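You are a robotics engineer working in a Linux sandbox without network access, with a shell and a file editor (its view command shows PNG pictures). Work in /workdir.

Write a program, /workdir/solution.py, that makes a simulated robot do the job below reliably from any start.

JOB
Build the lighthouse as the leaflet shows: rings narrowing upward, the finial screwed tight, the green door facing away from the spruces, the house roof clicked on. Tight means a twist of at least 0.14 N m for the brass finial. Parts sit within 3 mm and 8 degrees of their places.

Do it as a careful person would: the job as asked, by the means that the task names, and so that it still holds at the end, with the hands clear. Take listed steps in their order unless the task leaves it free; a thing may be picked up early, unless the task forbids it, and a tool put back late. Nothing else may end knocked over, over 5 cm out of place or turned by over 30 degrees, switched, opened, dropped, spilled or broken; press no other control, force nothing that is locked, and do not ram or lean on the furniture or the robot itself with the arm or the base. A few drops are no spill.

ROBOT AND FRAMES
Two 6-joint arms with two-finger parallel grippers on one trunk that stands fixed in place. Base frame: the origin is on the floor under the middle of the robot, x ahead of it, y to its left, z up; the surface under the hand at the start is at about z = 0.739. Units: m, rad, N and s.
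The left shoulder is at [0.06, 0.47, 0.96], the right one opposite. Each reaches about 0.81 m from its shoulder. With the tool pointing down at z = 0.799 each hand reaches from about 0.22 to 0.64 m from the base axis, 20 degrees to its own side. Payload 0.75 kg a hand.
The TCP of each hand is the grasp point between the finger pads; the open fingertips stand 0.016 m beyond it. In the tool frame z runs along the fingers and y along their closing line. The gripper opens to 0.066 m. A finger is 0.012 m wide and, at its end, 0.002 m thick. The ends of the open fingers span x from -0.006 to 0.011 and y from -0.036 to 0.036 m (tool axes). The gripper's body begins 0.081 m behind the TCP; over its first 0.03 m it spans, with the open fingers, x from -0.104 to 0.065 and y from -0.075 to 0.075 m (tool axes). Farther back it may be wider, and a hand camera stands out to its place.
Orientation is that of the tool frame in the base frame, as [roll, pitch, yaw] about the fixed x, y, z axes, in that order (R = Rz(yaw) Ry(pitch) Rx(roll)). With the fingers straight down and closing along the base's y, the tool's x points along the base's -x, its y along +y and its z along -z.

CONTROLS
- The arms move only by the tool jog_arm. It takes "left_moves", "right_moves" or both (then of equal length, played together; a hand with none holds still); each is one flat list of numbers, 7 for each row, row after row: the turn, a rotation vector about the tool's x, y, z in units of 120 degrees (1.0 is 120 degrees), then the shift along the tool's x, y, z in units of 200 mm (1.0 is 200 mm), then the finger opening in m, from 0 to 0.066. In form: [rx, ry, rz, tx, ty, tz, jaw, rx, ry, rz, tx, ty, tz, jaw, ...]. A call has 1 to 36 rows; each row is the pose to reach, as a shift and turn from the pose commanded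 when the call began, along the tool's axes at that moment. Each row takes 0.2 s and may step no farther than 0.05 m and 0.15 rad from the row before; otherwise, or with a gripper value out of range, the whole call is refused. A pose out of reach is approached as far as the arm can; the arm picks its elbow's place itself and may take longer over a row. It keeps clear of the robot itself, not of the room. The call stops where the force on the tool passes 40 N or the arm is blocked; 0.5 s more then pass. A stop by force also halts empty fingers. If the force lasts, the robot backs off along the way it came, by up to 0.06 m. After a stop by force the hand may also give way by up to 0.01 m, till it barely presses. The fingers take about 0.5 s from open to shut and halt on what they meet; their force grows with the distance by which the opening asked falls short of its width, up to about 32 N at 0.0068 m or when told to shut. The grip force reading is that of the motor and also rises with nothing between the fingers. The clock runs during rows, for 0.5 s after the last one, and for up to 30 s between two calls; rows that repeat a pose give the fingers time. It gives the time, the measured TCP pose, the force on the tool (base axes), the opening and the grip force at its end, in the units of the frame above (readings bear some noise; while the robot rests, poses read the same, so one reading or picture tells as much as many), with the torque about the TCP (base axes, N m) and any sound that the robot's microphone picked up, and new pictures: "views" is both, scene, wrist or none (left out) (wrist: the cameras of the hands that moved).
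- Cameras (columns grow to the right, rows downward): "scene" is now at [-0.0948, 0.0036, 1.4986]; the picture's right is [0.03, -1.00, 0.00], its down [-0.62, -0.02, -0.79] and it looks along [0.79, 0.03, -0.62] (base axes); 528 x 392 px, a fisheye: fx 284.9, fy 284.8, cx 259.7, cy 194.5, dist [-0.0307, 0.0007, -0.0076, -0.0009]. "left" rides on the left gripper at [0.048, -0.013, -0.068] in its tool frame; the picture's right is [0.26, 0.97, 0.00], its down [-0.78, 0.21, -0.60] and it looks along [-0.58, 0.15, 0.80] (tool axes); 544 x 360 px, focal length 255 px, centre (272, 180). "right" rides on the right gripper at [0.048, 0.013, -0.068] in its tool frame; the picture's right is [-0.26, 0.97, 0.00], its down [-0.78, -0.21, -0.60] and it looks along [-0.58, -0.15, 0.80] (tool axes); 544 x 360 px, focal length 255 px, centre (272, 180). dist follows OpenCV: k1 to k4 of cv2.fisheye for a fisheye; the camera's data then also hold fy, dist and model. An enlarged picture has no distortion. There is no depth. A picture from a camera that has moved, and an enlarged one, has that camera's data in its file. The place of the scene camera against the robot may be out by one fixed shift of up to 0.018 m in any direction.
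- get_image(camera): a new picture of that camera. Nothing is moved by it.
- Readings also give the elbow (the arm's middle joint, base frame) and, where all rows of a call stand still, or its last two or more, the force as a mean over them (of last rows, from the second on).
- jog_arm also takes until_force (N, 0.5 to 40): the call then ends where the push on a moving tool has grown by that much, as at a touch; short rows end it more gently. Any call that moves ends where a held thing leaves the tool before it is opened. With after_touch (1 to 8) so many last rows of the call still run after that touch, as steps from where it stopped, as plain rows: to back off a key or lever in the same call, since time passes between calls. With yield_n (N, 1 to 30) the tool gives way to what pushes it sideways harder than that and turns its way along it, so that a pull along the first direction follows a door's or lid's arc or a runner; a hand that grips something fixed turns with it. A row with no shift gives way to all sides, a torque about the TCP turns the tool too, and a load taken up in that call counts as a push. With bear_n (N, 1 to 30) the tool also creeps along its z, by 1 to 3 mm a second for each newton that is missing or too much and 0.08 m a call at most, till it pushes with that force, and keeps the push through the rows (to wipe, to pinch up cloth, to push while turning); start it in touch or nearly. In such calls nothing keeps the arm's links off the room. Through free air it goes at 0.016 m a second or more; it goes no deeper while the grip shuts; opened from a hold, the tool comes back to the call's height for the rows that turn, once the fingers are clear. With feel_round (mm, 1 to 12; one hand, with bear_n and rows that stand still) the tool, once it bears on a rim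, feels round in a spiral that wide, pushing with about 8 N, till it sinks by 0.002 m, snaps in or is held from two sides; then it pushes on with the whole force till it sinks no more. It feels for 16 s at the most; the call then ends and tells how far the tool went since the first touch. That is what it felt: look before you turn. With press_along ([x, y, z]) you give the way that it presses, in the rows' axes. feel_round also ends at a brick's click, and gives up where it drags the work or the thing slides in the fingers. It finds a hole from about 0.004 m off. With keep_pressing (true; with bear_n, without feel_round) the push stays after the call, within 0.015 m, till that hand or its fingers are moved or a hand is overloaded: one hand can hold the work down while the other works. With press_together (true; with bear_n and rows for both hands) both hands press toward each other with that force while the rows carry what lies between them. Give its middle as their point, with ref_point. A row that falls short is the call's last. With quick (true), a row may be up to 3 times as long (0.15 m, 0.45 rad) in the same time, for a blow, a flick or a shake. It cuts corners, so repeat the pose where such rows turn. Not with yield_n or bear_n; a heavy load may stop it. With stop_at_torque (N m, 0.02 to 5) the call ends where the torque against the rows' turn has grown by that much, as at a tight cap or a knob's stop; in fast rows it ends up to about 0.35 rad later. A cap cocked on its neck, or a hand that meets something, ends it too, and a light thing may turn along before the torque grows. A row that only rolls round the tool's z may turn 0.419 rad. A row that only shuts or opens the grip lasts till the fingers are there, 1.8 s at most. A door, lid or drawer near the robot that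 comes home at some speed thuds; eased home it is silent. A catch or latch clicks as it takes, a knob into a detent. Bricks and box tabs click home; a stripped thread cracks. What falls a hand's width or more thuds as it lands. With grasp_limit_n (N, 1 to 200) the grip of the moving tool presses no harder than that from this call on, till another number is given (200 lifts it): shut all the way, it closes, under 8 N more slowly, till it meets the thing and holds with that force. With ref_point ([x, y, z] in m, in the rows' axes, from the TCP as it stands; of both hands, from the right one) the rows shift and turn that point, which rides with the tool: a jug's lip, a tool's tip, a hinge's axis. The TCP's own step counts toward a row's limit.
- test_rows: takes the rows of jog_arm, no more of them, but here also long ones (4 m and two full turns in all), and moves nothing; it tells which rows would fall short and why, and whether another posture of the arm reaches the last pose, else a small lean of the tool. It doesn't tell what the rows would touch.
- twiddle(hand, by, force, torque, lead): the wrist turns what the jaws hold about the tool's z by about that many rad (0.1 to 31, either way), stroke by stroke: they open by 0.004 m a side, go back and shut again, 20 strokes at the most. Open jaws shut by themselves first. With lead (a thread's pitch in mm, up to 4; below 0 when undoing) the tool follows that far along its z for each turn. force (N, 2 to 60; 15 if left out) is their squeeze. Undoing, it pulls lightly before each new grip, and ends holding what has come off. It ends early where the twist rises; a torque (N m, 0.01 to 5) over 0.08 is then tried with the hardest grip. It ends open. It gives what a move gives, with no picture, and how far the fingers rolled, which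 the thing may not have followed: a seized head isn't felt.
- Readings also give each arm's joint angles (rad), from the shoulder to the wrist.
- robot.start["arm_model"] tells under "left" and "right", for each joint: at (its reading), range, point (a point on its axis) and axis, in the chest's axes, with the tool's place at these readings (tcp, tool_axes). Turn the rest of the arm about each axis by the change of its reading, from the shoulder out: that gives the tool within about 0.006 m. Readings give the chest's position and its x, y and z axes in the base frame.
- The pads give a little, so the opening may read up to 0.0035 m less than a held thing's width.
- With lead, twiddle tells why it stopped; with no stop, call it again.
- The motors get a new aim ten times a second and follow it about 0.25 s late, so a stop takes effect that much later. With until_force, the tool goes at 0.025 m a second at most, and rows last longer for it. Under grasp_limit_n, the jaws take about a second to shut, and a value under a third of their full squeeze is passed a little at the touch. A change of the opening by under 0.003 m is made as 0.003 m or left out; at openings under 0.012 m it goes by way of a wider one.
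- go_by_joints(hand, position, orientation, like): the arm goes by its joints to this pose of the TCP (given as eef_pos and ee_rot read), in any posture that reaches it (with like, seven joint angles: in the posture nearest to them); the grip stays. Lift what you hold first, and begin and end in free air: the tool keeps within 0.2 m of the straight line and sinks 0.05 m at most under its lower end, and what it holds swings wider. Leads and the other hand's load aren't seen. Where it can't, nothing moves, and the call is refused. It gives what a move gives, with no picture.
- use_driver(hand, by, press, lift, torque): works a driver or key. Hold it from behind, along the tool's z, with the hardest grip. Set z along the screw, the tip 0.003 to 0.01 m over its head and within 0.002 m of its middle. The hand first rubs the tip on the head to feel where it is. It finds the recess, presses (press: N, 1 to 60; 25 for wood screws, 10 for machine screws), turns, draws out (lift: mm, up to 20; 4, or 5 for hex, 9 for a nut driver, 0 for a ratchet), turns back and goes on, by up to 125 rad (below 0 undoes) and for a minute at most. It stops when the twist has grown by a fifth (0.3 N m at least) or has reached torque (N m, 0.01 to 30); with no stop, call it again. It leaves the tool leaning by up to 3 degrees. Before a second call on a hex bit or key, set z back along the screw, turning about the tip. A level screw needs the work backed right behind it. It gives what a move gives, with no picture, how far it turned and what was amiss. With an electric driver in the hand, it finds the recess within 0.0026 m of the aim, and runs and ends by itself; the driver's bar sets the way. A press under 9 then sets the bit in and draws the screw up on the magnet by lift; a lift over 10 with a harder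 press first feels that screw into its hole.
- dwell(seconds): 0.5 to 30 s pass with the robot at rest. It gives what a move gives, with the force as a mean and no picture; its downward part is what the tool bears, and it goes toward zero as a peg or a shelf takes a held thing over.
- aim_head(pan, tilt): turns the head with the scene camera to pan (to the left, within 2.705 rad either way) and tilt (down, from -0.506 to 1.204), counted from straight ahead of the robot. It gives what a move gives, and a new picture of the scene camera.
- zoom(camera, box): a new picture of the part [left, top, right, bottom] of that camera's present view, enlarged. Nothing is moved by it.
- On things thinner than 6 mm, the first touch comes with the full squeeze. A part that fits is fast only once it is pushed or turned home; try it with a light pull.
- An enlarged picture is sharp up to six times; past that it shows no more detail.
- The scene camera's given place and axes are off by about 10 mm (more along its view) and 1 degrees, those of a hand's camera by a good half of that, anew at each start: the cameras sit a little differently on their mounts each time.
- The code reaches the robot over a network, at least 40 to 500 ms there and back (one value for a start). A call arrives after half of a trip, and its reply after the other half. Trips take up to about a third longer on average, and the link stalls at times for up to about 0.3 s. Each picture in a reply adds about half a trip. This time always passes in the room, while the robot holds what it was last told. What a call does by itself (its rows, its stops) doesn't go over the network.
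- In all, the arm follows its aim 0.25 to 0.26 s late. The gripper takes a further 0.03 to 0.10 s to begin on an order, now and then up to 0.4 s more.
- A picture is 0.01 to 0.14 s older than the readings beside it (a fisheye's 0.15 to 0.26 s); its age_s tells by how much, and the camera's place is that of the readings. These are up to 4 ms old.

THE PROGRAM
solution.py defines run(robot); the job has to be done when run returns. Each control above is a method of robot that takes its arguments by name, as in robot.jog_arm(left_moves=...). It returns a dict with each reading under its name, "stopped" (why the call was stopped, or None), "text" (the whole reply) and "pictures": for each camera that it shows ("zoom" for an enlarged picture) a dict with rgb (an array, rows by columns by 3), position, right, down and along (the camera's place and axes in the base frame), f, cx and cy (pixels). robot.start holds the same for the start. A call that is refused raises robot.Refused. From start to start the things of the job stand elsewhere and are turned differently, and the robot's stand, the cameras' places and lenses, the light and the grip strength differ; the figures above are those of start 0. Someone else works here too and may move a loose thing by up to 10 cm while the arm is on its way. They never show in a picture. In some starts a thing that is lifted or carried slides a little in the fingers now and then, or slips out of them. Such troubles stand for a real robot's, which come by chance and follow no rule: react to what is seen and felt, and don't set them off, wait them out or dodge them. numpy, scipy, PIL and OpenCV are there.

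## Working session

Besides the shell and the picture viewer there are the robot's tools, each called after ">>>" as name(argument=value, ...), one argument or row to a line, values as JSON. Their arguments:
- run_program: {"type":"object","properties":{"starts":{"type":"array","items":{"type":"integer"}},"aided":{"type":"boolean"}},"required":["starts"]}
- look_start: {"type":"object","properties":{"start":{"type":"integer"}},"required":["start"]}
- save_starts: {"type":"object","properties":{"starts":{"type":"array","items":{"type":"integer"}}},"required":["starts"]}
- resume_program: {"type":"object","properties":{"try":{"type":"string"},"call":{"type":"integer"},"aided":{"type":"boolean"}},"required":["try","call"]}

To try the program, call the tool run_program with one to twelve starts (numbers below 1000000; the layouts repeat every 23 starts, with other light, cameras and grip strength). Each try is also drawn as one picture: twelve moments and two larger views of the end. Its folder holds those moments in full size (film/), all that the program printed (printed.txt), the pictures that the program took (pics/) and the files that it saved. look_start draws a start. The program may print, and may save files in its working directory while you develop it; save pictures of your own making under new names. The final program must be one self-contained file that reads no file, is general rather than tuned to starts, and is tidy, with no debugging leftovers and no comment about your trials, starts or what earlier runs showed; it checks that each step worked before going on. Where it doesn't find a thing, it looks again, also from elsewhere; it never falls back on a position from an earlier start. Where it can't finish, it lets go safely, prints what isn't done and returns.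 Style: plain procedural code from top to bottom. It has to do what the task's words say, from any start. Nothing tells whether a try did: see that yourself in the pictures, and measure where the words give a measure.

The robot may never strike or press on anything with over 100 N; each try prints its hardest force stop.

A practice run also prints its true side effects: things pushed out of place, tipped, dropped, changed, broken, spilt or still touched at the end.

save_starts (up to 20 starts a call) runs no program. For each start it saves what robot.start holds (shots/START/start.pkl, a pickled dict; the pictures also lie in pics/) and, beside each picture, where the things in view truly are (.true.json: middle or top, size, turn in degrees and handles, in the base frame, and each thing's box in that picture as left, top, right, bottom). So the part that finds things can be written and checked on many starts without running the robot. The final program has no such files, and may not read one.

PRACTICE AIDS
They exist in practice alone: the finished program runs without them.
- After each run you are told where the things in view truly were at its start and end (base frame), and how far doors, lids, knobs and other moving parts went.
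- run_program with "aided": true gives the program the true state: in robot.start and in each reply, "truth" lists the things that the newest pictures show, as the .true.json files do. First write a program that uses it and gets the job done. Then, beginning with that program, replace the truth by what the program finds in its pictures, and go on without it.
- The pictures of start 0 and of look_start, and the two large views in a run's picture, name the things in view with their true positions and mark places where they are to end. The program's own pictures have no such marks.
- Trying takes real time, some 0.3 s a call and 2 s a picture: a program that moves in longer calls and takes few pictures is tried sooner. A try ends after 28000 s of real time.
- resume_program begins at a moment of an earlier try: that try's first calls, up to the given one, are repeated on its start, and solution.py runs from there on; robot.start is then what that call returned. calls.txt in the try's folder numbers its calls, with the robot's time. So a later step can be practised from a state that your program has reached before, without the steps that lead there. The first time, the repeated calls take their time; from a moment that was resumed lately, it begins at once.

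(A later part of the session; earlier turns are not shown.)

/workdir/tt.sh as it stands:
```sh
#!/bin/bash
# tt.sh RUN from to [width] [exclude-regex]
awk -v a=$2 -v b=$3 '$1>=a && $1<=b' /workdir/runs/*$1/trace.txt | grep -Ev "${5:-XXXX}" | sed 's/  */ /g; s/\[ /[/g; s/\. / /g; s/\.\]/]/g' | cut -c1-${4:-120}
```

```bash
cd /workdir && cat src/40_arm.py src/42_room.py
```

```text
# ---------------------------------------------------------------- the arms' geometry

HANDS = ('left', 'right')
SIDE = dict(left=1, right=-1)
SHOULDER = {hand: np.array([0.06, 0.47 * SIDE[hand], 0.96]) for hand in HANDS}
UPPER_ARM, CRANK, FOREARM, HAND_LENGTH = 0.30585, 0.19596, 0.3, 0.1997
WRIST_TO_TOOL = np.array([[0., 0, 1], [0, 1, 0], [-1, 0, 0]])
DOWN = np.diag([-1., 1, -1])
LOWEST = np.array([-2.9, -1.7, 0.55, -2.9, 0.22, -2.9])
HIGHEST = np.array([2.9, 1.2, 2.7, 2.9, 2.1, 2.9])
WIDE = 0.066


def about(axis, angle):
    """Rotations about coordinate axis 0, 1 or 2."""
    i, j = (axis + 1) % 3, (axis + 2) % 3
    R = np.zeros(np.shape(angle) + (3, 3))
    R[..., axis, axis] = 1
    R[..., i, i] = R[..., j, j] = np.cos(angle)
    R[..., j, i] = np.sin(angle)
    R[..., i, j] = -R[..., j, i]
    return R


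def tool(p, heading, lean=0.0, roll=0.0):
    """Tool pose at p whose fingers lean from straight down toward a heading."""
    return pose(about(2, heading) @ about(1, -lean) @ DOWN @ about(2, roll), p)


def links(hand, q):
    """Tool pose, elbow and wrist at joint angles q."""
    q = np.moveaxis(q, -1, 0)
    waist = about(2, q[0])
    elbow = SHOULDER[hand] + UPPER_ARM * (waist @ about(1, q[1] + CRANK))[..., 2]
    forearm = waist @ about(1, q[1] + q[2] - np.pi / 2)
    wrist = elbow + FOREARM * forearm[..., 0]
    R = forearm @ about(0, q[3]) @ about(1, q[4]) @ about(0, q[5])
    return pose(R @ WRIST_TO_TOOL, wrist + HAND_LENGTH * R[..., 0]), elbow, wrist


def joints_for(hand, T):
    """Joint angles for tool poses; beyond reach, the arm comes out stretched."""
    x, y, z = np.moveaxis(T[..., :3, 3] - HAND_LENGTH * T[..., :3, 2] - SHOULDER[hand], -1, 0)
    span = np.clip(np.sqrt(x * x + y * y + z * z), 0.1, UPPER_ARM + FOREARM - 1e-6)
    rise = np.arctan2(np.hypot(x, y), z) - np.arccos((UPPER_ARM ** 2 + span ** 2 - FOREARM ** 2) / (2 * UPPER_ARM * span))
    bend = np.arccos((span ** 2 - UPPER_ARM ** 2 - FOREARM ** 2) / (2 * UPPER_ARM * FOREARM))
    waist = np.arctan2(y, x)
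    M = about(1, np.pi / 2 - rise - bend) @ about(2, -waist) @ T[..., :3, :3] @ WRIST_TO_TOOL.T
    return np.stack([waist, rise - CRANK, bend + CRANK, np.arctan2(M[..., 1, 0], -M[..., 2, 0]),
                     np.arccos(np.clip(M[..., 0, 0], -1, 1)), np.arctan2(M[..., 0, 1], M[..., 0, 2])], -1)


def leeway(q):
    """How far (rad) joint angles are from the nearest limit."""
    return np.minimum(q - LOWEST, HIGHEST - q).min(-1)


def jacobian(hand, q, point=(0, 0, 0)):
    """How a point of the tool moves with each joint."""
    T = links(hand, q + 1e-6 * np.eye(7, 6))[0]
    P = T[:, :3, :3] @ point + T[:, :3, 3]
    return (P[:6] - P[6]) / 1e-6


def weight_torque(hand, q):
    """Torque of the arm's own weight at each joint."""
    T, elbow, wrist = links(hand, q[..., None, :] + 1e-6 * np.eye(7, 6))
    energy = 8.5 * elbow[..., 2] + 7.8 * wrist[..., 2] + 3.7 * T[..., 2, 3]
    return (energy[..., 6:] - energy[..., :6]) / 1e-6


# ---------------------------------------------------------------- keeping clear of things

NO_LOAD = np.zeros((0, 4))


def surface(V, F, spacing):
    """Points spread evenly over triangles, and the triangle of each."""
    a, b, c = V[F].transpose(1, 0, 2)
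    area = np.cumsum(norm(cross(b - a, c - a), axis=1)) / 2
    k = np.arange(0.5, area[-1] / spacing ** 2)
    face = np.searchsorted(area, k * spacing ** 2)
    u = np.sqrt(1 - (area[face] - k * spacing ** 2) / np.diff(area, prepend=0)[face])[:, None]
    v = (k * 0.618034 % 1)[:, None]
    return a[face] * (1 - u) + u * (b[face] * (1 - v) + c[face] * v), face


def shell(V, spacing):
    """Points on the convex hull of corners."""
    hull = ConvexHull(V, qhull_options='QJ')
    return np.concatenate([V[hull.vertices], surface(V, hull.simplices, spacing)[0]])


def gripper_balls(hand, gap):
    """Centres and radii of balls that fill the gripper, in the tool's frame."""
    balls = []
    for z in (15, 12.5, 9, 5.5, 1.5, -3.5, -10, -18, -28, -42, -58):
        t = (16 - z) / 58.6
        r = np.clip(10.6 * t, 1.2, 11)
        across = np.linspace(-1.3 - 19.8 * t + r, max(8.9 + 11.8 * t, 42 * t - 21) - r, 4)
        balls += [(x, side * (gap / 2 / MM + 5 * t + r), z, r) for x in across for side in (-1, 1)]
    balls += [(x, y, -86, 17) for x in (-9, 7) for y in range(-63, 64, 18)]
    balls += [(x, y, -116, 22) for x in range(-95, 0, 22) for y in (-8, 8)]
    balls += [(52, -14 * SIDE[hand], -75, 19), (30, -10 * SIDE[hand], -85, 15), (-5, 0, -160, 42)]
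    return np.array(balls) * MM


def furniture(w):
    """Points on the ledge, the leaflet and the mats."""
    return np.concatenate([apply(w.ledge, surface(LEDGE['V'], LEDGE['F'], 2 * MM)[0]), shell(leaflet_mesh(*w.leaflet)['V'], 5 * MM),
                           *(apply(T, surface(PAD['V'], PAD['F'][PAD['N'][:, 2] > -0.5], 2 * MM)[0]) for T in w.mats)])


def obstacles(w, without=None):
    clouds = [apply(part.T, part.shell) for part in w.parts if part is not without and part.T is not None]
    return cKDTree(np.concatenate([w.furniture, *clouds]))


def clearance(w, room, hand, q, gap, load=NO_LOAD, enough=0.03):
    """For each row of joint angles, how far arm, gripper and load keep from the table and the obstacles in room."""
    T, elbow, wrist = links(hand, q)
    balls = np.concatenate([gripper_balls(hand, gap), load])
    along = np.linspace(0, 1, 9)[:, None]
    centres = np.concatenate([balls[:, :3] @ T[:, :3, :3].transpose(0, 2, 1) + T[:, None, :3, 3],
                              wrist[:, None] * (1 - along) + elbow[:, None] * along], 1)
    radii = np.append(balls[:, 3], [0.045] * len(along))
    trunk = np.maximum(centres[..., 0] - 0.17, centres[..., 2] - 0.82)
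    free = np.minimum((np.minimum(centres[..., 2] - w.table, trunk) - radii).min(1), enough)
    for low, high in ((0, 0.005), (0.005, 0.012), (0.012, 0.025), (0.025, 0.05)):
        some = (radii >= low) & (radii < high)
        distances = room.query(centres[:, some], distance_upper_bound=radii[some].max() + enough)[0]
        free = np.minimum(free, (distances - radii[some]).min(1))
    return free


def spaced(hand, knots, step, ease=False):
    """Joint angles along straight stretches between knots, about step (m, or a third of a rad) apart."""
    knots = np.array(knots)
    t = np.linspace(0, len(knots) - 1, 20 * len(knots) - 19)
    fine = np.stack([np.interp(t, range(len(knots)), column) for column in knots.T], 1)
    moves = np.diff(links(hand, fine)[0], axis=0)
    lengths = np.max([norm(moves[:, :3, 3], axis=1), norm(moves[:, :3, :3], axis=(1, 2)) / 4.3,
                      np.abs(np.diff(fine, axis=0)).max(1) / 5], 0)
    run = np.concatenate([[0], np.cumsum(lengths + 1e-9)])
    at = np.linspace(0, 1, int(run[-1] / step) + 2)
    if ease:
        at = np.convolve(np.pad(at, 3, 'edge'), np.ones(4) / 4, 'valid')
    return np.stack([np.interp(at * run[-1], run, column) for column in fine.T], 1)


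def withdrawn(hand, q, up, back):
    """Joint angles with the tool raised and drawn toward the shoulder."""
    T = links(hand, q)[0]
    return np.clip(joints_for(hand, shifted(T, up * Z - back * about(2, q[0])[:, 0])), LOWEST, HIGHEST)


def route(w, room, arm, goal):
    """Knots of a way to the joint angles goal that keeps well clear of everything, or else of the roomiest way."""
    best = (-np.inf,)
    for up, back in sorted(itertools.product((0, 0.04, 0.1, 0.18, 0.28), (0, 0.06, 0.14, 0.24)), key=sum):
        first, last = withdrawn(arm.hand, arm.q, up, back), withdrawn(arm.hand, goal, up, back)
        for via in ([last], [first], [first, last]) if up + back else ([],):
            path = spaced(arm.hand, [arm.q, *via, goal], 0.015)
            free = clearance(w, room, arm.hand, path, max(arm.gap, arm.jaw), arm.load)
            widening = np.arange(len(path)) * 2.5 * MM - 2 * MM
            spare = (free - np.minimum(0.028, np.minimum(free[0] + widening, free[-1] + widening[::-1]))).min()
            if spare > best[0]:
                best = spare, [*via, goal]
            if spare > 0:
                return best[1]
    return best[1]
```

```bash
cd /workdir && for r in runs/019* runs/020* runs/021*; do echo == $r; grep -E "plan roof" $r/trace.txt | sed -n 2p; grep -B2 -A1 -i "snap" $r/trace.txt | sed 's/  */ /g' | cut -c1-130 | head -5; done; grep -h "heard" runs/0[12]*/trace.txt | sed 's/.*heard/heard/' | cut -c1-60| sort | uniq -c
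```

```text
== runs/019_start0
325 plan roof 1.2  g0.1r-0>-0G0
347 on -4.3 [ 1. 1.2 -7. ] lag 7.5 F [-1.2 -0.9 9.4]
348 on -4.3 [ 1.5 1.1 -7.2] lag 11.5 F [-2.2 -3.7 14.2]
349 ~ jog_arm heard: snap
349 on -4.3 [ 1.1 1.3 -8.4] lag 14.6 F [-3.7 -5.1 16.6]
== runs/019_start3
== runs/019_start5
353 plan roof 1.5  g0.1r-8>-8G0
371 on -2.3 [ 0.6 -0.3 -4. ] lag 0.4 F [0.9 1.1 1.3]
372 on -4.6 [ 0.9 -0.1 -6.5] lag 2.5 F [ 1.5 2.4 10.4]
373 ~ jog_arm heard: snap
373 on -4.6 [ 0.5 0.1 -7.2] lag 6.4 F [-2.1 0.1 10.8]
== runs/019_start7
356 plan roof 1.2  g0.1r-8>-8G0
377 on -4.7 [ 1.2 2.2 -6. ] lag 12.4 F [-2.1 -3.9 16. ]
378 on -4.7 [ 2.7 3.4 -6. ] lag 17.1 F [-1.9 -1.7 17.8]
379 ~ jog_arm heard: snap
379 on -4.7 [ 3.6 4.3 -6.4] lag 21.4 F [-1.7 -4.3 18. ]
== runs/020_start2
421 plan roof 1.3  g0.1r-8>-8G0
447 on -4.9 [ 4.7 8.9 -7.7] lag 35.0 F [-3.5 -5. 24.6]
448 on -4.9 [ 5.3 10.5 -8.5] lag 39.1 F [-4.1 -5.7 26.2]
449 ~ jog_arm heard: snap
449 on -4.9 [ 6. 12.2 -10.1] lag 42.4 F [-5.9 -7.2 26.3]
== runs/020_start4
425 plan roof 1.3  g0.1r-8>-7G0
453 on -4.6 [ 0.9 0.9 -6.5] lag 7.2 F [-1.7 -3.8 14.3]
454 on -4.6 [ 1. 1. -6.6] lag 11.7 F [-7.8 -8.9 14.4]
455 ~ jog_arm heard: snap
455 on -4.6 [ 0.6 0.8 -8.2] lag 14.7 F [-4.9 -7.3 23.3]
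== runs/020_start6
552 plan roof 2.5  g1.3r-15>-15G0
574 on -5.2 [ 2.3 1.9 -7.9] lag 13.1 F [-4.1 -5. 14.6]
575 on -5.3 [ 3.2 3.7 -7.7] lag 18.6 F [-5. -4.7 18.6]
576 ~ jog_arm heard: snap
576 on -5.3 [ 4. 5.1 -8.1] lag 23.5 F [-5.4 -6.4 18.8]
== runs/020_start9
336 plan roof 1.4  g0.1r-15>-15G0
358 on -5.0 [ 3. 3.4 -7.7] lag 16.8 F [-5.7 -5.9 16.5]
359 on -5.0 [ 4.3 5.3 -7.6] lag 21.8 F [-4.1 -4. 17.6]
360 ~ jog_arm heard: snap
360 on -5.0 [ 4.9 7.5 -8.7] lag 25.8 F [-4.7 -2.6 19.8]
== runs/021_start1
442 plan roof 1.7  g0.5r-8>-7G0
462 on -4.9 [ 0.1 0.1 -7.5] lag 2.3 F [-4.6 -5.3 7.5]
463 on -4.9 [ 0.1 0.2 -7.6] lag 7.1 F [-4. -3.8 8.7]
464 ~ jog_arm heard: snap
464 on -4.9 [-0.2 0.8 -8.8] lag 10.9 F [-3.8 -5.2 15.3]
== runs/021_start10
410 plan roof 2.8  g1.3r-22>-22G0
902 on -4.0 [-1.3 -0.4 -6.4] lag 13.2 F [-5.7 6.5 20.4]
903 on -4.0 [-1.5 -0.3 -9.2] lag 14.4 F [-6.4 7.1 19.9]
904 ~ jog_arm heard: snap
904 on -4.0 [ -1. -0.6 -13.5] lag 14.1 F [-5.6 7.3 18.8]
== runs/021_start11
434 plan roof 1.3  g0.1r-1>-0G0
454 on -2.1 [ 0.6 -0. -6.8] lag 1.4 F [-2.4 -0.7 1.5]
455 on -4.3 [ 0.7 0.7 -7.2] lag 5.3 F [-1.1 -1.3 7.4]
456 ~ jog_arm heard: snap
456 on -4.3 [ 0.2 0.7 -8.3] lag 8.5 F [-4.2 -5.4 12.7]
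== runs/021_start8
380 plan roof 1.0  g0.1r-0>-0G0
407 on -3.1 [ 4.2 3.1 -8.1] lag 18.1 F [-7. -5.8 22.1]
408 on -3.1 [ 5.2 4.1 -8.2] lag 21.0 F [-4.7 -4.8 23.3]
409 ~ jog_arm heard: snap
409 on -3.1 [ 6.1 4.9 -9.2] lag 23.1 F [-5. -3.8 23.7]
     13 heard: snap
      6 heard: thud
      1 heard: thud | stopped in row 4 (left hand): the force on the
      1 heard: thud, thud, thud
```

```bash
cd /workdir && ./tt.sh 021_start1 975 1130 135 "  on |appr" | head -120; tail -3 runs/021_start1/trace.txt | cut -c1-200; tail -2 runs/021_start1/calls.txt | cut -c1-200
```

```text
975 sits True [0.1 0.1 0.3] [-0.2 -0.5 104.7]
975 confirm True [0.88, 0.95]
975 ===== finial 2481s
975 sits False [-22 -324.1 -189.8] [-0 -0 147.3]
975 plan finial 1.9 g0.3r38>37G0
977 inspect [-0.3 -0.4 0 ] [-0 0 -2.4] 0.86 tilt 0
977 plan finial 1.9 g0.3r38>37G0
983 grip 0.0 () gap 19.8 off [-0.9 -0.2 -0.1] F [0.7 1.3 1.2]
988 inhand [1 -0.2 0.2] [-0.1 0.2 -0.1] 0.83
988 seat [1.4 -0.9 -0.2] [0.3 0.3 0.2] [(15, 0.92), (72, 0.87), (109, 0.59)]
990 inhand [0.2 0.1 -0.5] [-0 -0.4 0 ] 0.83
990 seat [0.7 -0.3 0 ] [0.2 0 0.3] [(0, 0.0), (38, 0.94), (112, 0.61)]
990 enter q [0.82, 0.66, 0.96, 0.4, 0.99, 2.44] give 1.58
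995 let go [0.3 -0.2 -1 ] rot [0 -0.2 -0.1] F [-1.1 -1 5.9] M [-0.11, 0.02, 0.05] roll 0.039 gap 19.8 grip 31.9
997 grip 0.04904675730805725 () gap 48.8 off [1.1 0.5 0.4] F [2.2 1.8 1.6]
998 sits True [0 0 0] [-0 0 45]
998 saved
998 stroke left lean 23 angle 150 [-0.97, 0.81, 0.69, 0.39, 1.61, -1.47]
1004 straddle [1.3 0.7 3.3] in tool [6.1 -0.1 19 ]
1005 grip 0.0 (20,) gap 20.3 off [0.1 -0.4 -0.4] F [0.1 -1 -0.1]
1006 swing 150 [-1.7 -2.8 0.8] rot [-0 0.2 -0.1] F [-8.4 4.5 -0.9] M [-0.18, -0.12, 0.06] roll -0.020 gap 20.0 grip 17.3
1008 grip 0.036 () gap 36.0 off [0.5 0.1 -0.2] F [-1.7 1.4 -1.1]
1009 swing -150 [0.6 1.3 2 ] rot [-0.1 -0.1 -0.1] F [-4.7 6.9 -2.4] M [-0.11, -0.05, -0.02] roll 0.028 gap 36.0 grip 0.1
1012 straddle [0.8 0.9 3.6] in tool [5.8 -0.1 20.4]
1013 grip 0.0 (20,) gap 19.8 off [1.2 -0.6 -1 ] F [-3.4 4.5 0.9]
1014 swing 150 [-1 -2.6 0.6] rot [-0.1 0.2 -0.2] F [-6.6 2.6 -0.8] M [-0.11, -0.16, 0.09] roll 0.008 gap 19.8 grip 18.1
1016 grip 0.036 () gap 35.7 off [-0.1 0 0.1] F [3.9 -3.2 1.4]
1017 swing -150 [0.3 0.5 0.5] rot [-0.1 0.3 -0.4] F [-4.1 7 -1.3] M [-0.09, -0.04, -0.08] roll -0.037 gap 35.7 grip 0.0
1020 straddle [1.1 0.5 3.4] in tool [6.1 -0.5 19 ]
1021 grip 0.0 (20,) gap 19.5 off [0.4 -0 1.8] F [-3.6 5.9 -0.9]
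1022 swing 150 [-1.7 -1.8 -0.2] rot [-0 0.2 0.4] F [-8.6 4.2 0 ] M [-0.05, -0.14, 0.07] roll 0.008 gap 19.0 grip 18.1
1024 grip 0.036 () gap 36.0 off [0 0.4 -0 ] F [3.1 -2.6 1.4]
1025 swing -150 [-1.4 -0.7 -0.1] rot [0.2 0.2 0.2] F [-1.8 1.6 -0.5] M [0.08, 0.05, 0.02] roll -0.018 gap 36.0 grip 0.0
1028 straddle [1.1 0.8 2.8] in tool [5.6 -0.2 18.4]
1029 grip 0.0 (20,) gap 20.0 off [0.3 -0.3 0.9] F [5.6 -7 -0 ]
1030 swing 150 [-1.1 -1.1 0.4] rot [0.1 0.2 0.1] F [-6.4 3.8 0.3] M [-0.09, -0.14, 0.05] roll -0.018 gap 19.5 grip 16.2
1032 grip 0.036 () gap 35.5 off [0.8 0.3 0.2] F [2.9 -2.5 1.3]
1033 swing -150 [-1 0.2 0 ] rot [0.2 0.1 0.1] F [-4.5 6.5 -2.4] M [-0.11, -0.01, -0.02] roll 0.020 gap 35.5 grip 0.1
1035 straddle [1 0.8 2.7] in tool [5.2 -0.8 19 ]
1036 grip 0.0 (20,) gap 20.0 off [0.6 1.1 -1.4] F [4.2 -4.3 0.4]
1037 swing 150 [-2.6 -1.1 0.2] rot [0.1 0.1 0.4] F [-7 3.9 -0.4] M [-0.08, -0.1, 0.06] roll 0.007 gap 20.0 grip 17.4
1039 grip 0.036 () gap 36.0 off [1.3 -1.1 0.1] F [3.4 -2.8 0.3]
1040 swing -150 [-0.5 0.5 1.8] rot [0.2 0.1 0.4] F [-5 6.7 -1.6] M [-0.1, -0.04, -0.08] roll -0.033 gap 36.0 grip 0.1
1045 straddle [0.9 1 2.2] in tool [5.6 -0.5 18.7]
1046 grip 0.0 (20,) gap 20.0 off [1.3 -0.5 2.7] F [2.3 -4.1 5.2]
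1047 swing 150 [-1.1 -2.5 0.6] rot [0 0.3 -0.1] F [-9.4 5.4 -3.3] M [-0.11, -0.14, 0.08] roll 0.006 gap 19.8 grip 16.8
1049 grip 0.036 () gap 35.7 off [-0.8 0.9 -1.7] F [-2.3 1.6 -2.2]
1050 swing -150 [0.5 -0.9 2 ] rot [-0.2 -0.1 0.3] F [-4.9 7.6 -1.6] M [-0.07, -0.06, -0.03] roll 0.007 gap 35.7 grip 0.1
1054 straddle [0.9 0.9 1.6] in tool [6.3 0.4 20.4]
1055 grip 0.0 (20,) gap 19.2 off [-1 -0.2 -0.8] F [3.7 -6.3 0.4]
1056 swing 150 [-1.5 -2.3 0.4] rot [-0.3 0 0.2] F [-5.7 1.9 1.6] M [-0.12, -0.08, 0.06] roll 0.005 gap 19.2 grip 18.9
1058 grip 0.036 () gap 36.2 off [3 -1.2 4.6] F [2.3 -2.3 0.8]
1059 swing -150 [-0.5 2.8 -4.9] rot [0.7 0.5 -0.2] F [-5.9 7.2 -2.4] M [-0.12, -0.06, -0.04] roll 0.015 gap 36.2 grip 0.1
1062 straddle [0.9 0.9 1.5] in tool [5.2 -0.4 17.9]
1063 grip 0.0 (20,) gap 19.8 off [1.4 -0.6 2.6] F [-0.8 1 3.7]
1064 swing 150 [-0.2 -1 0.1] rot [-0.1 -0.1 0.1] F [-7.3 3.7 -1.3] M [-0.07, -0.12, 0.08] roll 0.020 gap 19.0 grip 16.9
1066 grip 0.036 () gap 36.0 off [0.6 0.3 -0 ] F [1.4 -1.7 0.3]
1067 swing -150 [0.7 0.8 -0 ] rot [-0 -0.3 -0.3] F [-5.4 6.8 -1.7] M [-0.1, -0.03, -0.05] roll -0.006 gap 36.0 grip 0.0
1071 straddle [1.2 1 1.1] in tool [6.4 0 20.5]
1072 grip 0.0 (20,) gap 20.0 off [-0.4 -0.5 -1.4] F [-2.7 3.3 -0.7]
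1073 swing 150 [-0.9 -1.5 0.8] rot [0.1 0 -0.2] F [-8 5 -1.8] M [-0.1, -0.13, 0.07] roll 0.003 gap 19.8 grip 17.0
1075 grip 0.036 () gap 35.7 off [-1 0.1 -1.9] F [-5.1 3.4 -3.6]
1076 swing -150 [0.1 0.4 2.6] rot [-0.1 0.1 -0.2] F [-4.1 7.4 -1.6] M [-0.09, -0.02, -0.05] roll -0.013 gap 35.7 grip 0.1
1081 straddle [1.3 1.4 0.6] in tool [7 -0.6 21.3]
1082 grip 0.0 (20,) gap 20.0 off [0.5 -0.6 1.3] F [0.3 -0.9 0.9]
1083 swing 150 [-1.9 -3.4 0.7] rot [-0.2 -0 -0.2] F [-6 1.8 -2 ] M [-0.15, -0.14, 0.09] roll 0.008 gap 20.0 grip 17.6
1085 grip 0.036 () gap 36.0 off [-0.1 0.1 0 ] F [2.2 -2.1 0.5]
1086 swing -150 [0.9 0.5 0.3] rot [-0 0.2 0 ] F [-5 6.9 -2.8] M [-0.08, -0.04, -0.08] roll -0.040 gap 36.0 grip 0.0
1089 straddle [1 1.2 0.3] in tool [6.6 -0.4 19.7]
1090 grip 0.0 (20,) gap 19.8 off [-0.6 -0.2 -0.7] F [3.8 -4.7 0.5]
1091 swing 150 [-1.6 -2.4 0.7] rot [-0.3 -0 0 ] F [-7.7 4.9 0.4] M [-0.07, -0.14, 0.08] roll 0.013 gap 19.5 grip 17.4
1093 grip 0.036 () gap 35.5 off [0.8 -0.1 1.7] F [5 -3.8 1.8]
1094 swing -150 [-0.6 -0.4 -0 ] rot [-0.2 0.2 0.1] F [-5.3 7.7 -2.8] M [-0.1, 0.0, -0.06] roll -0.022 gap 35.5 grip 0.0
1099 straddle [1 1.4 -0.2] in tool [5.7 -1.3 19.5]
1100 grip 0.0 (20,) gap 19.5 off [0.5 1 -0.8] F [6 -8.8 0.4]
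1101 swing 150 [-2.5 -1.9 -0.1] rot [0 0.3 -0.1] F [-8.8 2.5 -0.3] M [-0.14, -0.1, 0.09] roll 0.022 gap 19.5 grip 18.7
1103 grip 0.036 () gap 36.5 off [-0.9 0.3 -1.9] F [-5 3.4 -2.6]
1104 swing -150 [-0.2 -0.3 2.3] rot [0 0.3 -0.1] F [-4.5 7.3 -2.8] M [-0.08, -0.06, -0.05] roll -0.009 gap 36.5 grip 0.0
1107 straddle [1.1 1.2 -0.6] in tool [5.3 0.6 19.2]
1108 grip 0.0 (20,) gap 20.0 off [1.1 -0.6 0.5] F [-3.3 4.8 -0.9]
1109 ~ jog_arm stopped in row 3 (left hand): the torque grew by the amount asked; the commanded pose is now the measured one
1111 grip 0.036 () gap 36.0 off [-0.2 0.2 -1.8] F [1.9 -1.6 -3.4]
1112 swing -2 [0.7 -1.1 13.4] rot [-0.9 -0.8 0.6] F [-0.2 1.1 1.1] M [0.1, 0.05, -0.01] roll -0.053 gap 36.0 grip 0.1
1115 straddle [0.9 1.9 -0.9] in tool [7.3 0.1 20.7]
1116 grip 0.0 () gap 20.0 off [-1 -0.1 -1.3] F [3.3 -3.8 0.6]
1117 swing 5 [0.3 -0.4 0 ] rot [-0.3 0.1 0.3] F [5.9 -8.6 0.1] M [0.06, 0.0, 0.08] roll 0.053 gap 20.0 grip 31.9
1118 swing 5 [0.3 -0.6 0.3] rot [-0.3 -0.3 -0 ] F [7.1 -10.6 -0.9] M [0.18, 0.12, 0.04] roll -0.044 gap 20.0 grip 32.0
1119 swing 5 [0.5 -0.7 0.5] rot [-0.4 0 0.2] F [6.7 -9.3 0.2] M [0.15, -0.02, 0.06] roll 0.001 gap 20.0 grip 32.3
1120 swing 5 [0.4 -0.8 0.7] rot [-0.4 -0.4 0.1] F [4.7 -8.1 0.3] M [0.03, -0.08, 0.01] roll 0.002 gap 20.0 grip 31.6
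1121 swing 5 [0.4 -1 0.9] rot [-0.3 -0.4 0.1] F [4.6 -7.6 -0.1] M [0.04, -0.08, 0.04] roll 0.023 gap 19.8 grip 31.7
1122 swing 5 [0.5 -0.8 1.1] rot [-0.3 -0.2 0.3] F [7.8 -10.8 -0.7] M [-0.05, 0.0, 0.04] roll 0.056 gap 20.0 grip 31.7
1123 swing 5 [0.6 -1.2 1.1] rot [-0.4 -0.1 0.4] F [6.9 -8.7 -0.9] M [0.01, -0.01, 0.05] roll 0.042 gap 20.0 grip 32.0
1124 swing 5 [0.3 -0.9 1.7] rot [-0.4 -0.3 0.1] F [6.2 -8.4 0.2] M [0.12, -0.07, 0.05] roll -0.005 gap 19.8 grip 32.1
1125 swing 5 [0.4 -1.2 1.7] rot [-0.3 -0.4 0.2] F [7.5 -9.9 -0.1] M [0.0, 0.06, 0.07] roll 0.071 gap 19.8 grip 32.2
1126 swing 5 [0.3 -1.3 2 ] rot [-0.4 -0.5 0.3] F [8.3 -8.6 0.5] M [0.07, 0.1, 0.05] roll 0.034 gap 19.8 grip 31.8
1127 swing 5 [0.1 -1.1 2.3] rot [-0.4 -0.4 0.1] F [5.7 -8.2 0.6] M [0.1, -0.05, 0.07] roll 0.020 gap 19.8 grip 32.4
1128 swing 5 [0 -1.6 2.2] rot [-0.5 -0.5 -0.1] F [6.2 -9.1 0.3] M [0.07, -0.11, 0.07] roll 0.018 gap 19.8 grip 31.5
1130 grip 0.036 () gap 35.7 off [-0.3 0.2 0.2] F [1.8 -1.6 0.6]
                                                                                              ^^^^^^^^^^^^^^^^^^^^^^^^
SystemError: cap

1218 2428.1 s jog_arm
1219 2429.7 s jog_arm
```

```bash
cd /workdir && ./tt.sh 021_start1 1130 1300 150 "  on |appr|grip 0|swing -" | sed 's/rot \[[^]]*\]//; s/gap.*//' | awk '{ if ($2=="swing" && $3=="5") printf "%s ", $NF; else print "\n" $0}' | grep -v '^$' | head -70; for r in 021_start8 021_start11 019_start0 019_start7; do echo == $r; awk '/===== finial/,0' runs/$r/trace.txt | grep -E "straddle|stroke|tight|torque grew|swing 5 " | sed 's/  */ /g' | awk '{ if ($2=="swing") {for(i=1;i<=NF;i++) if ($i=="roll") printf "%s ", $(i+1)} else if ($2=="straddle") {gsub(/[][]/," "); split($0,a," "); printf "z%s ", a[5]} else if ($2=="~") printf "STOP(row %s) ", $7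; else print $1,$2,$3,$4,$5,$6,$7}'; done
```

```text
1131 tight False [3.1 19.8 7.4 2.9 3.3 1.9]
1135 straddle [0.9 2.1 -0.7] in tool [6.5 0.4 18.1]
1137 swing 150 [-0.9 -1.9 0.4]  F [-5.8 3.1 -2 ] M [-0.17, -0.14, 0.19] roll 0.095 
1145 straddle [0.6 2.2 -0.8] in tool [8.8 2.5 25 ]
1147 ~ jog_arm stopped in row 5 (left hand): the torque grew by the amount asked; the commanded pose is now the measured one
1154 straddle [0.9 1.7 -1 ] in tool [5.4 -0.3 18.5]
0.070 0.103 0.092 0.066 0.091 0.116 0.129 0.079 0.075 0.090 0.105 0.101 
1170 tight False [3.6 23.9 5.3 0.6 2.2 4.5]
1174 straddle [1.2 2.1 -1.1] in tool [6.2 0.1 19.2]
1176 swing 150 [0.8 1.1 0.7]  F [-8.2 6.8 -0.8] M [0.02, -0.04, 0.17] roll 0.147 
1180 straddle [1.4 2.2 -0.9] in tool [5.6 0.7 19.2]
1182 swing 150 [1 1.4 0.8]  F [-9 6.2 0.4] M [0.0, -0.12, 0.15] roll 0.098 
1188 straddle [1.2 1.8 -0.5] in tool [6.2 0.1 18.9]
1190 swing 150 [-0.2 0.2 1 ]  F [-6.1 3.7 -2.1] M [-0.02, -0.06, 0.12] roll 0.087 
1197 straddle [1.5 2.4 -1 ] in tool [6.7 0.3 19.8]
1199 ~ jog_arm stopped in row 5 (left hand): the torque grew by the amount asked; the commanded pose is now the measured one
1206 straddle [1.1 2.3 -1.3] in tool [6.2 0.3 19.7]
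0.045 0.046 0.102 0.161 0.104 0.138 0.086 0.070 0.104 0.039 0.114 0.051 
1219 Traceback (most recent call last):
== 021_start8
1114 stroke right lean 0 angle 300
z5.9 z-2.5 1139 stroke right lean 0 angle 300
z5.5 z-0.5 STOP(row 9) z4.8 0.029 0.029 0.059 0.028 0.029 0.029 0.060 0.020 0.049 0.080 0.009 0.030 1178 tight False [ 1.5 24.6 5.2
z4.7 z2.7 z3.6 z3.7 z1.5 z-2.6 z0.1 STOP(row 17) z2.9 0.110 0.209 0.271 1258 tight True [ 3. 27.2 5.7
== 021_start11
979 stroke left lean 0 angle 300
z5. z4.4 z3.3 z2.7 z2. z0.9 z0.3 STOP(row 31) z-0.2 0.009 0.069 0.141 0.240 0.219 0.300 1054 tight True [ 1.3 29.3 10.9
== 019_start0
842 stroke left lean 0 angle 300
z4.7 z3.9 z2.9 z2.3 z-8.7 894 stroke left lean 0 angle 300
z-6.2 STOP(row 5) z1.4 0.030 0.039 0.039 0.030 0.051 0.039 0.029 0.020 0.020 0.040 0.020 0.050 923 tight False [ 2.5 24.1 6.8
z1.2 z0.6 z-0. STOP(row 9) z-0.3 0.160 0.161 0.190 0.190 0.291 964 tight True [ 2.8 28.3 5.4
== 019_start7
1008 stroke left lean 0 angle 300
z2.6 z2.1 z1.7 z-2.5 STOP(row 11) z0.2 0.049 0.021 -0.020 0.009 0.039 0.048 0.029 0.040 -0.010 0.020 0.029 0.039 1069 tight False [ 3.3 25.2 6.5
z0.1 z-1. z-1.4 STOP(row 6) z-1.9 0.230 0.271 1109 tight True [ 3.2 26.1 7.
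```

```bash
cd /workdir && for r in 018_start1 018_start10 018_start5 018_start7 017_start3; do echo == $r; awk '/===== finial/,0' runs/$r/trace.txt | grep -E "straddle|stroke|tight|torque grew|swing [0-9]+ " | sed 's/  */ /g' | awk '{ if ($2=="swing") {for(i=1;i<=NF;i++) if ($i=="roll") printf "%s:%s(%s) ", $3, $(i+1), $(i+3)} else if ($2=="straddle") {gsub(/[][]/," "); split($0,a," "); printf "z%s ", a[5]} else if ($2=="~") printf "STOP(row %s) ", $7; else print $1,$2,$3,$4,$5,$6,$7}' | cut -c1-900; done;  ./tt.sh 021_start1 1154 1168 150 "  on |appr"; ./tt.sh 021_start1 1206 1219 150 "  on |appr"
```

```text
== 018_start1
161 stroke left lean 8 angle 150
z3.5 150:0.061(19.2) 175 tight False [] [([0.386, 0.041, 0.844],
z3.6 150:-0.011(19.5) 182 tight False [] [([0.386, 0.041, 0.844],
z3.1 150:0.041(20.0) 190 tight False [] [([0.386, 0.041, 0.844],
z2.8 150:-0.015(19.0) 196 tight False [] [([0.386, 0.041, 0.844],
z2.2 150:0.018(19.8) 206 tight False [] [([0.386, 0.041, 0.844],
z2. 150:0.043(20.0) 214 tight False [] [([0.386, 0.041, 0.844],
z1.5 150:0.052(19.8) 220 tight False [] [([0.386, 0.041, 0.844],
z1.2 150:0.029(18.7) 228 tight False [] [([0.386, 0.041, 0.844],
z0.8 150:0.038(18.7) 238 tight False [] [([0.386, 0.041, 0.844],
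z0.5 150:0.058(20.0) 246 tight False [] [([0.386, 0.041, 0.844],
z-0.1 150:0.059(20.0) 254 tight False [] [([0.386, 0.042, 0.844],
z-0.2 150:0.038(19.5) 262 tight False [] [([0.386, 0.042, 0.844],
z-0.5 STOP(row 20) 7:0.146(19.2) 7:0.186(19.2) 7:0.120(19.8) 7:0.125(20.0) 273 tight False [] [([0.386, 0.042, 0.844],
z-1.4 STOP(row 3) 7:0.156(19.8) 7:0.052(20.0) 7:0.058(20.0) 7:0.049(19.8) 7:0.080(19.5) 7:0.190(19.0) 7:0.270(19.0) 289 tight True [] [([0.386, 0.043, 0.844],
== 018_start10
183 stroke left lean 0 angle 300
z5.8 300:0.019(18.7) 198 tight False [] [([0.366, 0.081, 0.842],
z5.2 300:0.070(19.8) 209 tight False [] [([0.364, 0.081, 0.842],
z4.1 300:-0.010(19.8) 217 tight False [] [([0.363, 0.081, 0.842],
z3.5 300:0.040(19.4) 226 tight False [] [([0.362, 0.081, 0.842],
z2.8 300:0.030(20.0) 235 tight False [] [([0.36, 0.081, 0.842],
z1.9 300:0.020(19.4) 243 tight False [] [([0.359, 0.081, 0.842],
z1. 300:0.041(19.8) 252 tight False [] [([0.358, 0.081, 0.842],
z0.6 300:-0.040(20.0) 260 tight False [] [([0.356, 0.081, 0.842],
z-0.5 300:0.040(19.1) 270 tight False [] [([0.356, 0.081, 0.842],
z-1.3 STOP(row 5) 7:0.130(20.0) 7:0.109(20.0) 7:0.050(19.8) 7:0.059(19.6) 7:0.060(19.1) 7:0.170(19.1) 7:0.169(19.6) 7:0.110(19.8) 7:0.140(19.8) 7:0.152(19.8) 286 tight False [] [([0.355, 0.08, 0.842],
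z-1.2 STOP(row 4) 7:0.160(19.6) 7:0.200(19.8) 7:0.090(19.8) 7:0.100(19.8) 7:0.069(19.8) 7:0.041(19.4) 7:0.159(19.1) 7:0.189(19.4) 7:0.168(19.8) 7:0.108(19.8) 305 tight False [] [([0.354, 0.08, 0.842],
z-0.8 STOP(row 5) 7:0.190(18.9) 7:0.351(18.9) 315 tight True [] [([0.354, 0.08, 0.842],
335 stroke left lean 0 angle 300
z-1.1 STOP(row 6) 7:0.130(19.6) 7:0.170(19.8) 7:0.060(20.0) 7:0.030(19.8) 7:0.050(19.6) 7:0.090(19.4) 7:0.180(19.4) 7:0.209(19.6) 7:0.160(19.8) 7:0.050(19.6) 354 tight False [] [([0.352, 0.08, 0.842],
z-1.2 STOP(row 7) 7:0.170(19.6) 7:0.140(19.8) 7:0.140(19.8) 7:0.050(19.8) 7:0.120(19.8) 7:0.070(19.4) 7:0.220(19.1) 7:0.180(19.6) 7:0.150(19.8) 7:0.070(20.0) 373 tight False [] [([0.351, 0.08, 0.842],
z-0.9 STOP(row 6) 7:0.190(19.6) 7:0.150(19.8) 7:0.150(20.0) 7:0.119(19.8) 7:0.030(19.6) 7:0.069(19.4) 7:0.080(19.4) 7:0.169(19.8) 7:0.159(19.8) 7:0.099(20.0) 393 tight False [] [([0.351, 0.08, 0.842],
z-1.1 STOP(row 3) 7:0.060(19.8) 7:0.100(19.4) 7:0.150(19.1) 7:0.120(19.6) 7:0.110(19.8) 7:0.111(20.0) 7:0.071(19.8) 7:0.050(19.6) 7:0.061(19.4) 7:0.190(19.1) 411 tight False [] [([0.351, 0.08, 0.842],
z-1.3 STOP(row 3) 7:0.030(19.8) 7:0.110(19.6) 7:0.091(19.1) 7:0.190(19.6) <run_path>.Mishap: stopped in row 3 (left hand):
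confirm(w, tighten(w, part), part)   
File "solution.py", line 1880, in tighten 
part.fast = twist(w, arm, part, straddle(w, arm,
== 018_start5
155 stroke right lean 0 angle 300
z3.9 300:0.010(19.7) 166 tight False [] [([0.39, -0.01, 0.848],
z4.5 300:0.030(20.8) 175 tight False [] [([0.39, -0.01, 0.848],
z3.5 300:0.010(20.8) 186 tight False [] [([0.39, -0.01, 0.848],
z2.7 300:0.017(20.2) 194 tight False [] [([0.39, -0.01, 0.848],
z1.8 300:0.010(20.9) 203 tight False [] [([0.39, -0.01, 0.848],
z1.3 300:0.080(20.4) 211 tight False [] [([0.39, -0.01, 0.848],
z0.2 STOP(row 29) 7:0.150(20.7) 7:0.130(20.9) 7:0.100(20.9) 7:0.040(20.8) 7:0.060(20.4) 7:0.149(20.0) 7:0.211(20.1) 7:0.219(20.6) 7:0.121(20.8) 7:0.130(20.9) 229 tight False [] [([0.388, -0.009, 0.848],
z-0.5 STOP(row 3) 7:0.120(20.4) 7:0.140(20.7) 7:0.180(20.9) 7:0.101(20.9) 7:0.081(20.7) 7:0.050(20.4) 7:0.120(20.1) 7:0.171(20.5) 7:0.179(20.8) 7:0.130(21.0) 249 tight False [] [([0.388, -0.009, 0.848],
z-0.5 STOP(row 3) 7:0.140(20.4) 7:0.109(20.7) 7:0.149(20.9) 7:0.089(20.9) 7:0.102(20.7) 7:0.059(20.4) 7:0.152(20.1) 7:0.208(20.4) 7:0.190(20.7) 7:0.031(20.8) 267 tight False [] [([0.387, -0.009, 0.848],
z-0.4 STOP(row 3) 7:0.070(12.3) 7:0.111(12.5) 7:0.061(12.3) 7:0.081(12.4) 7:0.102(12.5) 7:0.058(12.3) 7:0.047(12.5) 7:0.052(12.4) 7:0.067(12.3) 7:0.088(12.5) 287 tight False [] [([0.387, -0.009, 0.848],
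z-0.9 STOP(row 3) 7:0.211(19.8) 7:0.360(19.9) 296 tight True [] [([0.387, -0.009, 0.848],
== 018_start7
249 stroke left lean 0 angle 300
z2.7 300:0.010(19.7) 261 tight False [] [([0.425, -0.001, 0.846],
z2. 300:0.010(20.0) 269 tight False [] [([0.425, 0.0, 0.846],
z1.5 300:0.050(18.9) 280 tight False [] [([0.425, 0.0, 0.846],
z0.5 300:0.030(19.7) 291 tight False [] [([0.425, 0.0, 0.846],
z-0.4 300:0.040(19.7) 300 tight False [] [([0.425, 0.0, 0.846],
z-1.4 300:0.028(18.6) 311 tight False [] [([0.425, 0.0, 0.846],
z-1.6 STOP(row 8) 7:0.030(20.0) 7:0.120(19.7) 7:0.049(19.7) 7:0.031(19.4) 7:0.131(18.9) 7:0.169(19.2) 7:0.122(19.2) 7:0.150(19.7) 7:0.080(19.7) 7:0.089(19.7) 329 tight False [] [([0.425, 0.001, 0.846],
z-2.1 STOP(row 3) 7:0.210(19.2) 7:0.229(19.4) 7:0.240(19.7) 341 tight True [] [([0.428, 0.003, 0.846],
== 017_start3
1154 straddle [0.9 1.7 -1 ] in tool [5.4 -0.3 18.5]
1155 grip 0.0 () gap 19.8 off [1 -0.4 1.4] F [-3.5 6.3 -0.4]
1156 swing 5 [-0 -0.2 0.3] rot [-0.2 0.2 0.7] F [7 -9.2 -0.6] M [0.12, 0.06, 0.13] roll 0.070 gap 19.8 grip 31.8
1157 swing 5 [-0.3 -0.3 0 ] rot [-0 0.2 0.6] F [5.8 -7.6 1.1] M [-0.02, 0.04, 0.11] roll 0.103 gap 19.5 grip 32.3
1158 swing 5 [-0.5 -0.5 0.3] rot [0.1 0 0.8] F [4 -7 0] M [0.02, 0.02, 0.11] roll 0.092 gap 19.5 grip 32.2
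1159 swing 5 [-0.4 -0.5 0.7] rot [0 0.1 0.3] F [4.4 -8.1 -0.4] M [0.07, 0.12, 0.11] roll 0.066 gap 19.5 grip 32.6
1160 swing 5 [-0.3 -0.4 0.8] rot [-0.1 -0.1 0.4] F [6.7 -9.3 -0.5] M [-0.01, 0.12, 0.1] roll 0.091 gap 19.2 grip 32.0
1161 swing 5 [0.2 -0.5 1 ] rot [-0.1 -0.1 0.8] F [6.3 -8.1 0.2] M [0.08, 0.08, 0.16] roll 0.116 gap 19.0 grip 32.1
1162 swing 5 [0.4 -0.7 1.1] rot [-0.2 -0.1 0.8] F [4.3 -6.6 0.1] M [0.11, 0.21, 0.18] roll 0.129 gap 19.0 grip 32.0
1163 swing 5 [0.3 -0.7 1.4] rot [-0.1 -0 0.3] F [4.3 -5.5 -1.3] M [0.01, 0.0, 0.09] roll 0.079 gap 19.0 grip 31.9
1164 swing 5 [0.3 -0.9 1.2] rot [-0.2 -0.3 0.4] F [6.2 -9.1 -0.5] M [0.15, 0.13, 0.13] roll 0.075 gap 19.0 grip 32.6
1165 swing 5 [0.3 -1 1.3] rot [-0.1 -0.1 0.5] F [6.1 -9.2 -1 ] M [0.12, 0.11, 0.13] roll 0.090 gap 19.0 grip 32.4
1166 swing 5 [0.5 -1.2 1.7] rot [-0.1 -0.1 0.5] F [6.4 -8.5 -0.8] M [0.17, 0.11, 0.16] roll 0.105 gap 19.0 grip 31.7
1167 swing 5 [0.6 -1.4 1.9] rot [-0 0.1 0.9] F [4.9 -7.5 -0.4] M [0.11, 0.1, 0.13] roll 0.101 gap 19.0 grip 31.9
1206 straddle [1.1 2.3 -1.3] in tool [6.2 0.3 19.7]
1207 grip 0.0 () gap 19.8 off [0.2 -0.6 0.2] F [-1.6 2.5 -0.4]
1208 swing 5 [0.7 0.3 0.3] rot [0.1 0.3 0.6] F [7.1 -9.7 -0.9] M [0.07, 0.03, 0.08] roll 0.045 gap 19.5 grip 32.3
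1209 swing 5 [1.4 0.5 0.2] rot [-0.1 0 0.4] F [7.6 -10.2 -2.1] M [0.16, 0.06, 0.12] roll 0.046 gap 19.2 grip 32.2
1210 swing 5 [0.8 0.9 0.5] rot [-0.5 -0.2 0.7] F [7.8 -9.3 -3 ] M [0.01, -0.04, 0.11] roll 0.102 gap 19.2 grip 32.1
1211 swing 5 [1 0.9 0.7] rot [-0.3 -0.2 0.8] F [5.5 -4.5 -1.3] M [-0.11, -0.13, 0.12] roll 0.161 gap 19.0 grip 31.5
1212 swing 5 [1.3 0.4 0.5] rot [-0.2 -0.2 0.6] F [7.6 -9.3 -0.8] M [0.18, 0.1, 0.19] roll 0.104 gap 19.0 grip 31.9
1213 swing 5 [1.4 0.5 1.1] rot [-0.4 -0.1 0.6] F [4.5 -4.2 -1.8] M [-0.12, -0.1, 0.1] roll 0.138 gap 19.0 grip 31.4
1214 swing 5 [1.3 0.6 1.4] rot [-0.5 -0.3 0.4] F [7.6 -9.7 -1.8] M [0.16, 0.0, 0.16] roll 0.086 gap 19.0 grip 32.4
1215 swing 5 [1.5 0.1 1.3] rot [-0.5 -0.2 0.6] F [7.4 -9.4 -2.3] M [0.24, 0.05, 0.17] roll 0.070 gap 19.0 grip 31.9
1216 swing 5 [1.4 -0.3 1.2] rot [-0.3 -0.3 0.9] F [7.7 -10.3 -2.1] M [0.05, 0.03, 0.13] roll 0.104 gap 19.0 grip 31.9
1217 swing 5 [1.5 -0.7 1.2] rot [-0.5 -0.3 0.7] F [8 -9.2 -1.4] M [0.23, 0.02, 0.13] roll 0.039 gap 19.0 grip 32.2
1218 swing 5 [1.2 -0.6 1.7] rot [-0.3 -0.2 0.6] F [6 -8.8 -1.2] M [0.09, 0.04, 0.15] roll 0.114 gap 19.0 grip 32.2
1219 swing 5 [1.2 -1 1.6] rot [-0.5 -0.1 0.4] F [6.4 -9.1 -1.5] M [0.16, 0.01, 0.11] roll 0.051 gap 19.0 grip 32.0
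1219 Traceback (most recent call last):
```

```bash
cd /workdir && python3 cp.py 021_start1 3 544 1000:1002h 1131:1133h 1200:1206h >/dev/null; ls runs/021_start1; ./tt.sh 021_start11 1040 1054 150 "  on |appr"
```

```text
calls.txt
cases.pkl
film
film.png
ims.pkl
log.pkl
pics
printed.txt
scene.pkl
solution.py
trace.txt
w183.pkl
w265.pkl
w295.pkl
w329.pkl
w377.pkl
w440.pkl
w472.pkl
w510.pkl
w543.pkl
w577.pkl
w610.pkl
w643.pkl
w746.pkl
w798.pkl
w83.pkl
w830.pkl
w864.pkl
w909.pkl
w940.pkl
w975.pkl
w998.pkl
1044 straddle [0.3 1.3 -0.2] in tool [2.2 0.7 24.4]
1045 grip 0.0 () gap 20.7 off [1.1 -0.1 -4.5] F [0.5 -1 -0.9]
1046 swing 5 [-0.1 -0.2 0.5] rot [-0 -0.2 0.2] F [-2.4 4.6 -8.9] M [-0.03, -0.09, 0.01] roll 0.009 gap 20.4 grip 33.4
1047 swing 5 [-0.1 -0.1 1.2] rot [-0.1 -0.1 0.3] F [-4.3 7.8 -3.7] M [0.01, -0.03, 0.07] roll 0.069 gap 20.0 grip 33.1
1048 swing 5 [-0.3 -1.1 1.6] rot [0 0.1 0.9] F [-2.7 4.2 0.1] M [0.1, 0.07, 0.14] roll 0.141 gap 20.0 grip 32.7
1049 swing 5 [-0.4 -1.1 1.7] rot [0.1 0 0.7] F [-3.4 5 0.2] M [0.03, -0.02, 0.24] roll 0.240 gap 20.0 grip 33.0
1050 swing 5 [-0.5 -1 1.9] rot [0 0 0.9] F [-3 5.6 -0.4] M [0.04, -0.03, 0.22] roll 0.219 gap 20.0 grip 33.1
1051 swing 5 [-0.6 -1.1 2 ] rot [-0.1 0.1 1.2] F [0.1 -0.2 0.6] M [0.14, 0.02, 0.3] roll 0.300 gap 20.0 grip 33.1
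1053 grip 0.036 () gap 36.3 off [-0.2 0.5 -0 ] F [-0.4 1.2 -1.5]
1054 swing -29 [-0.9 2 8.1] rot [-0.4 -0.5 0 ] F [-0.1 -1.1 -0.7] M [0.0, 0.02, 0.0] roll 0.000 gap 36.3 grip 0.0
1054 tight True [1.3 29.3 10.9 1.3 3.9 3.3]
1054 let go [-0.9 2 8.1] rot [-0.4 -0.5 0 ] F [-0.1 -1.1 -0.7] M [0.0, 0.02, 0.0] roll 0.000 gap 36.3 grip 0.0
```

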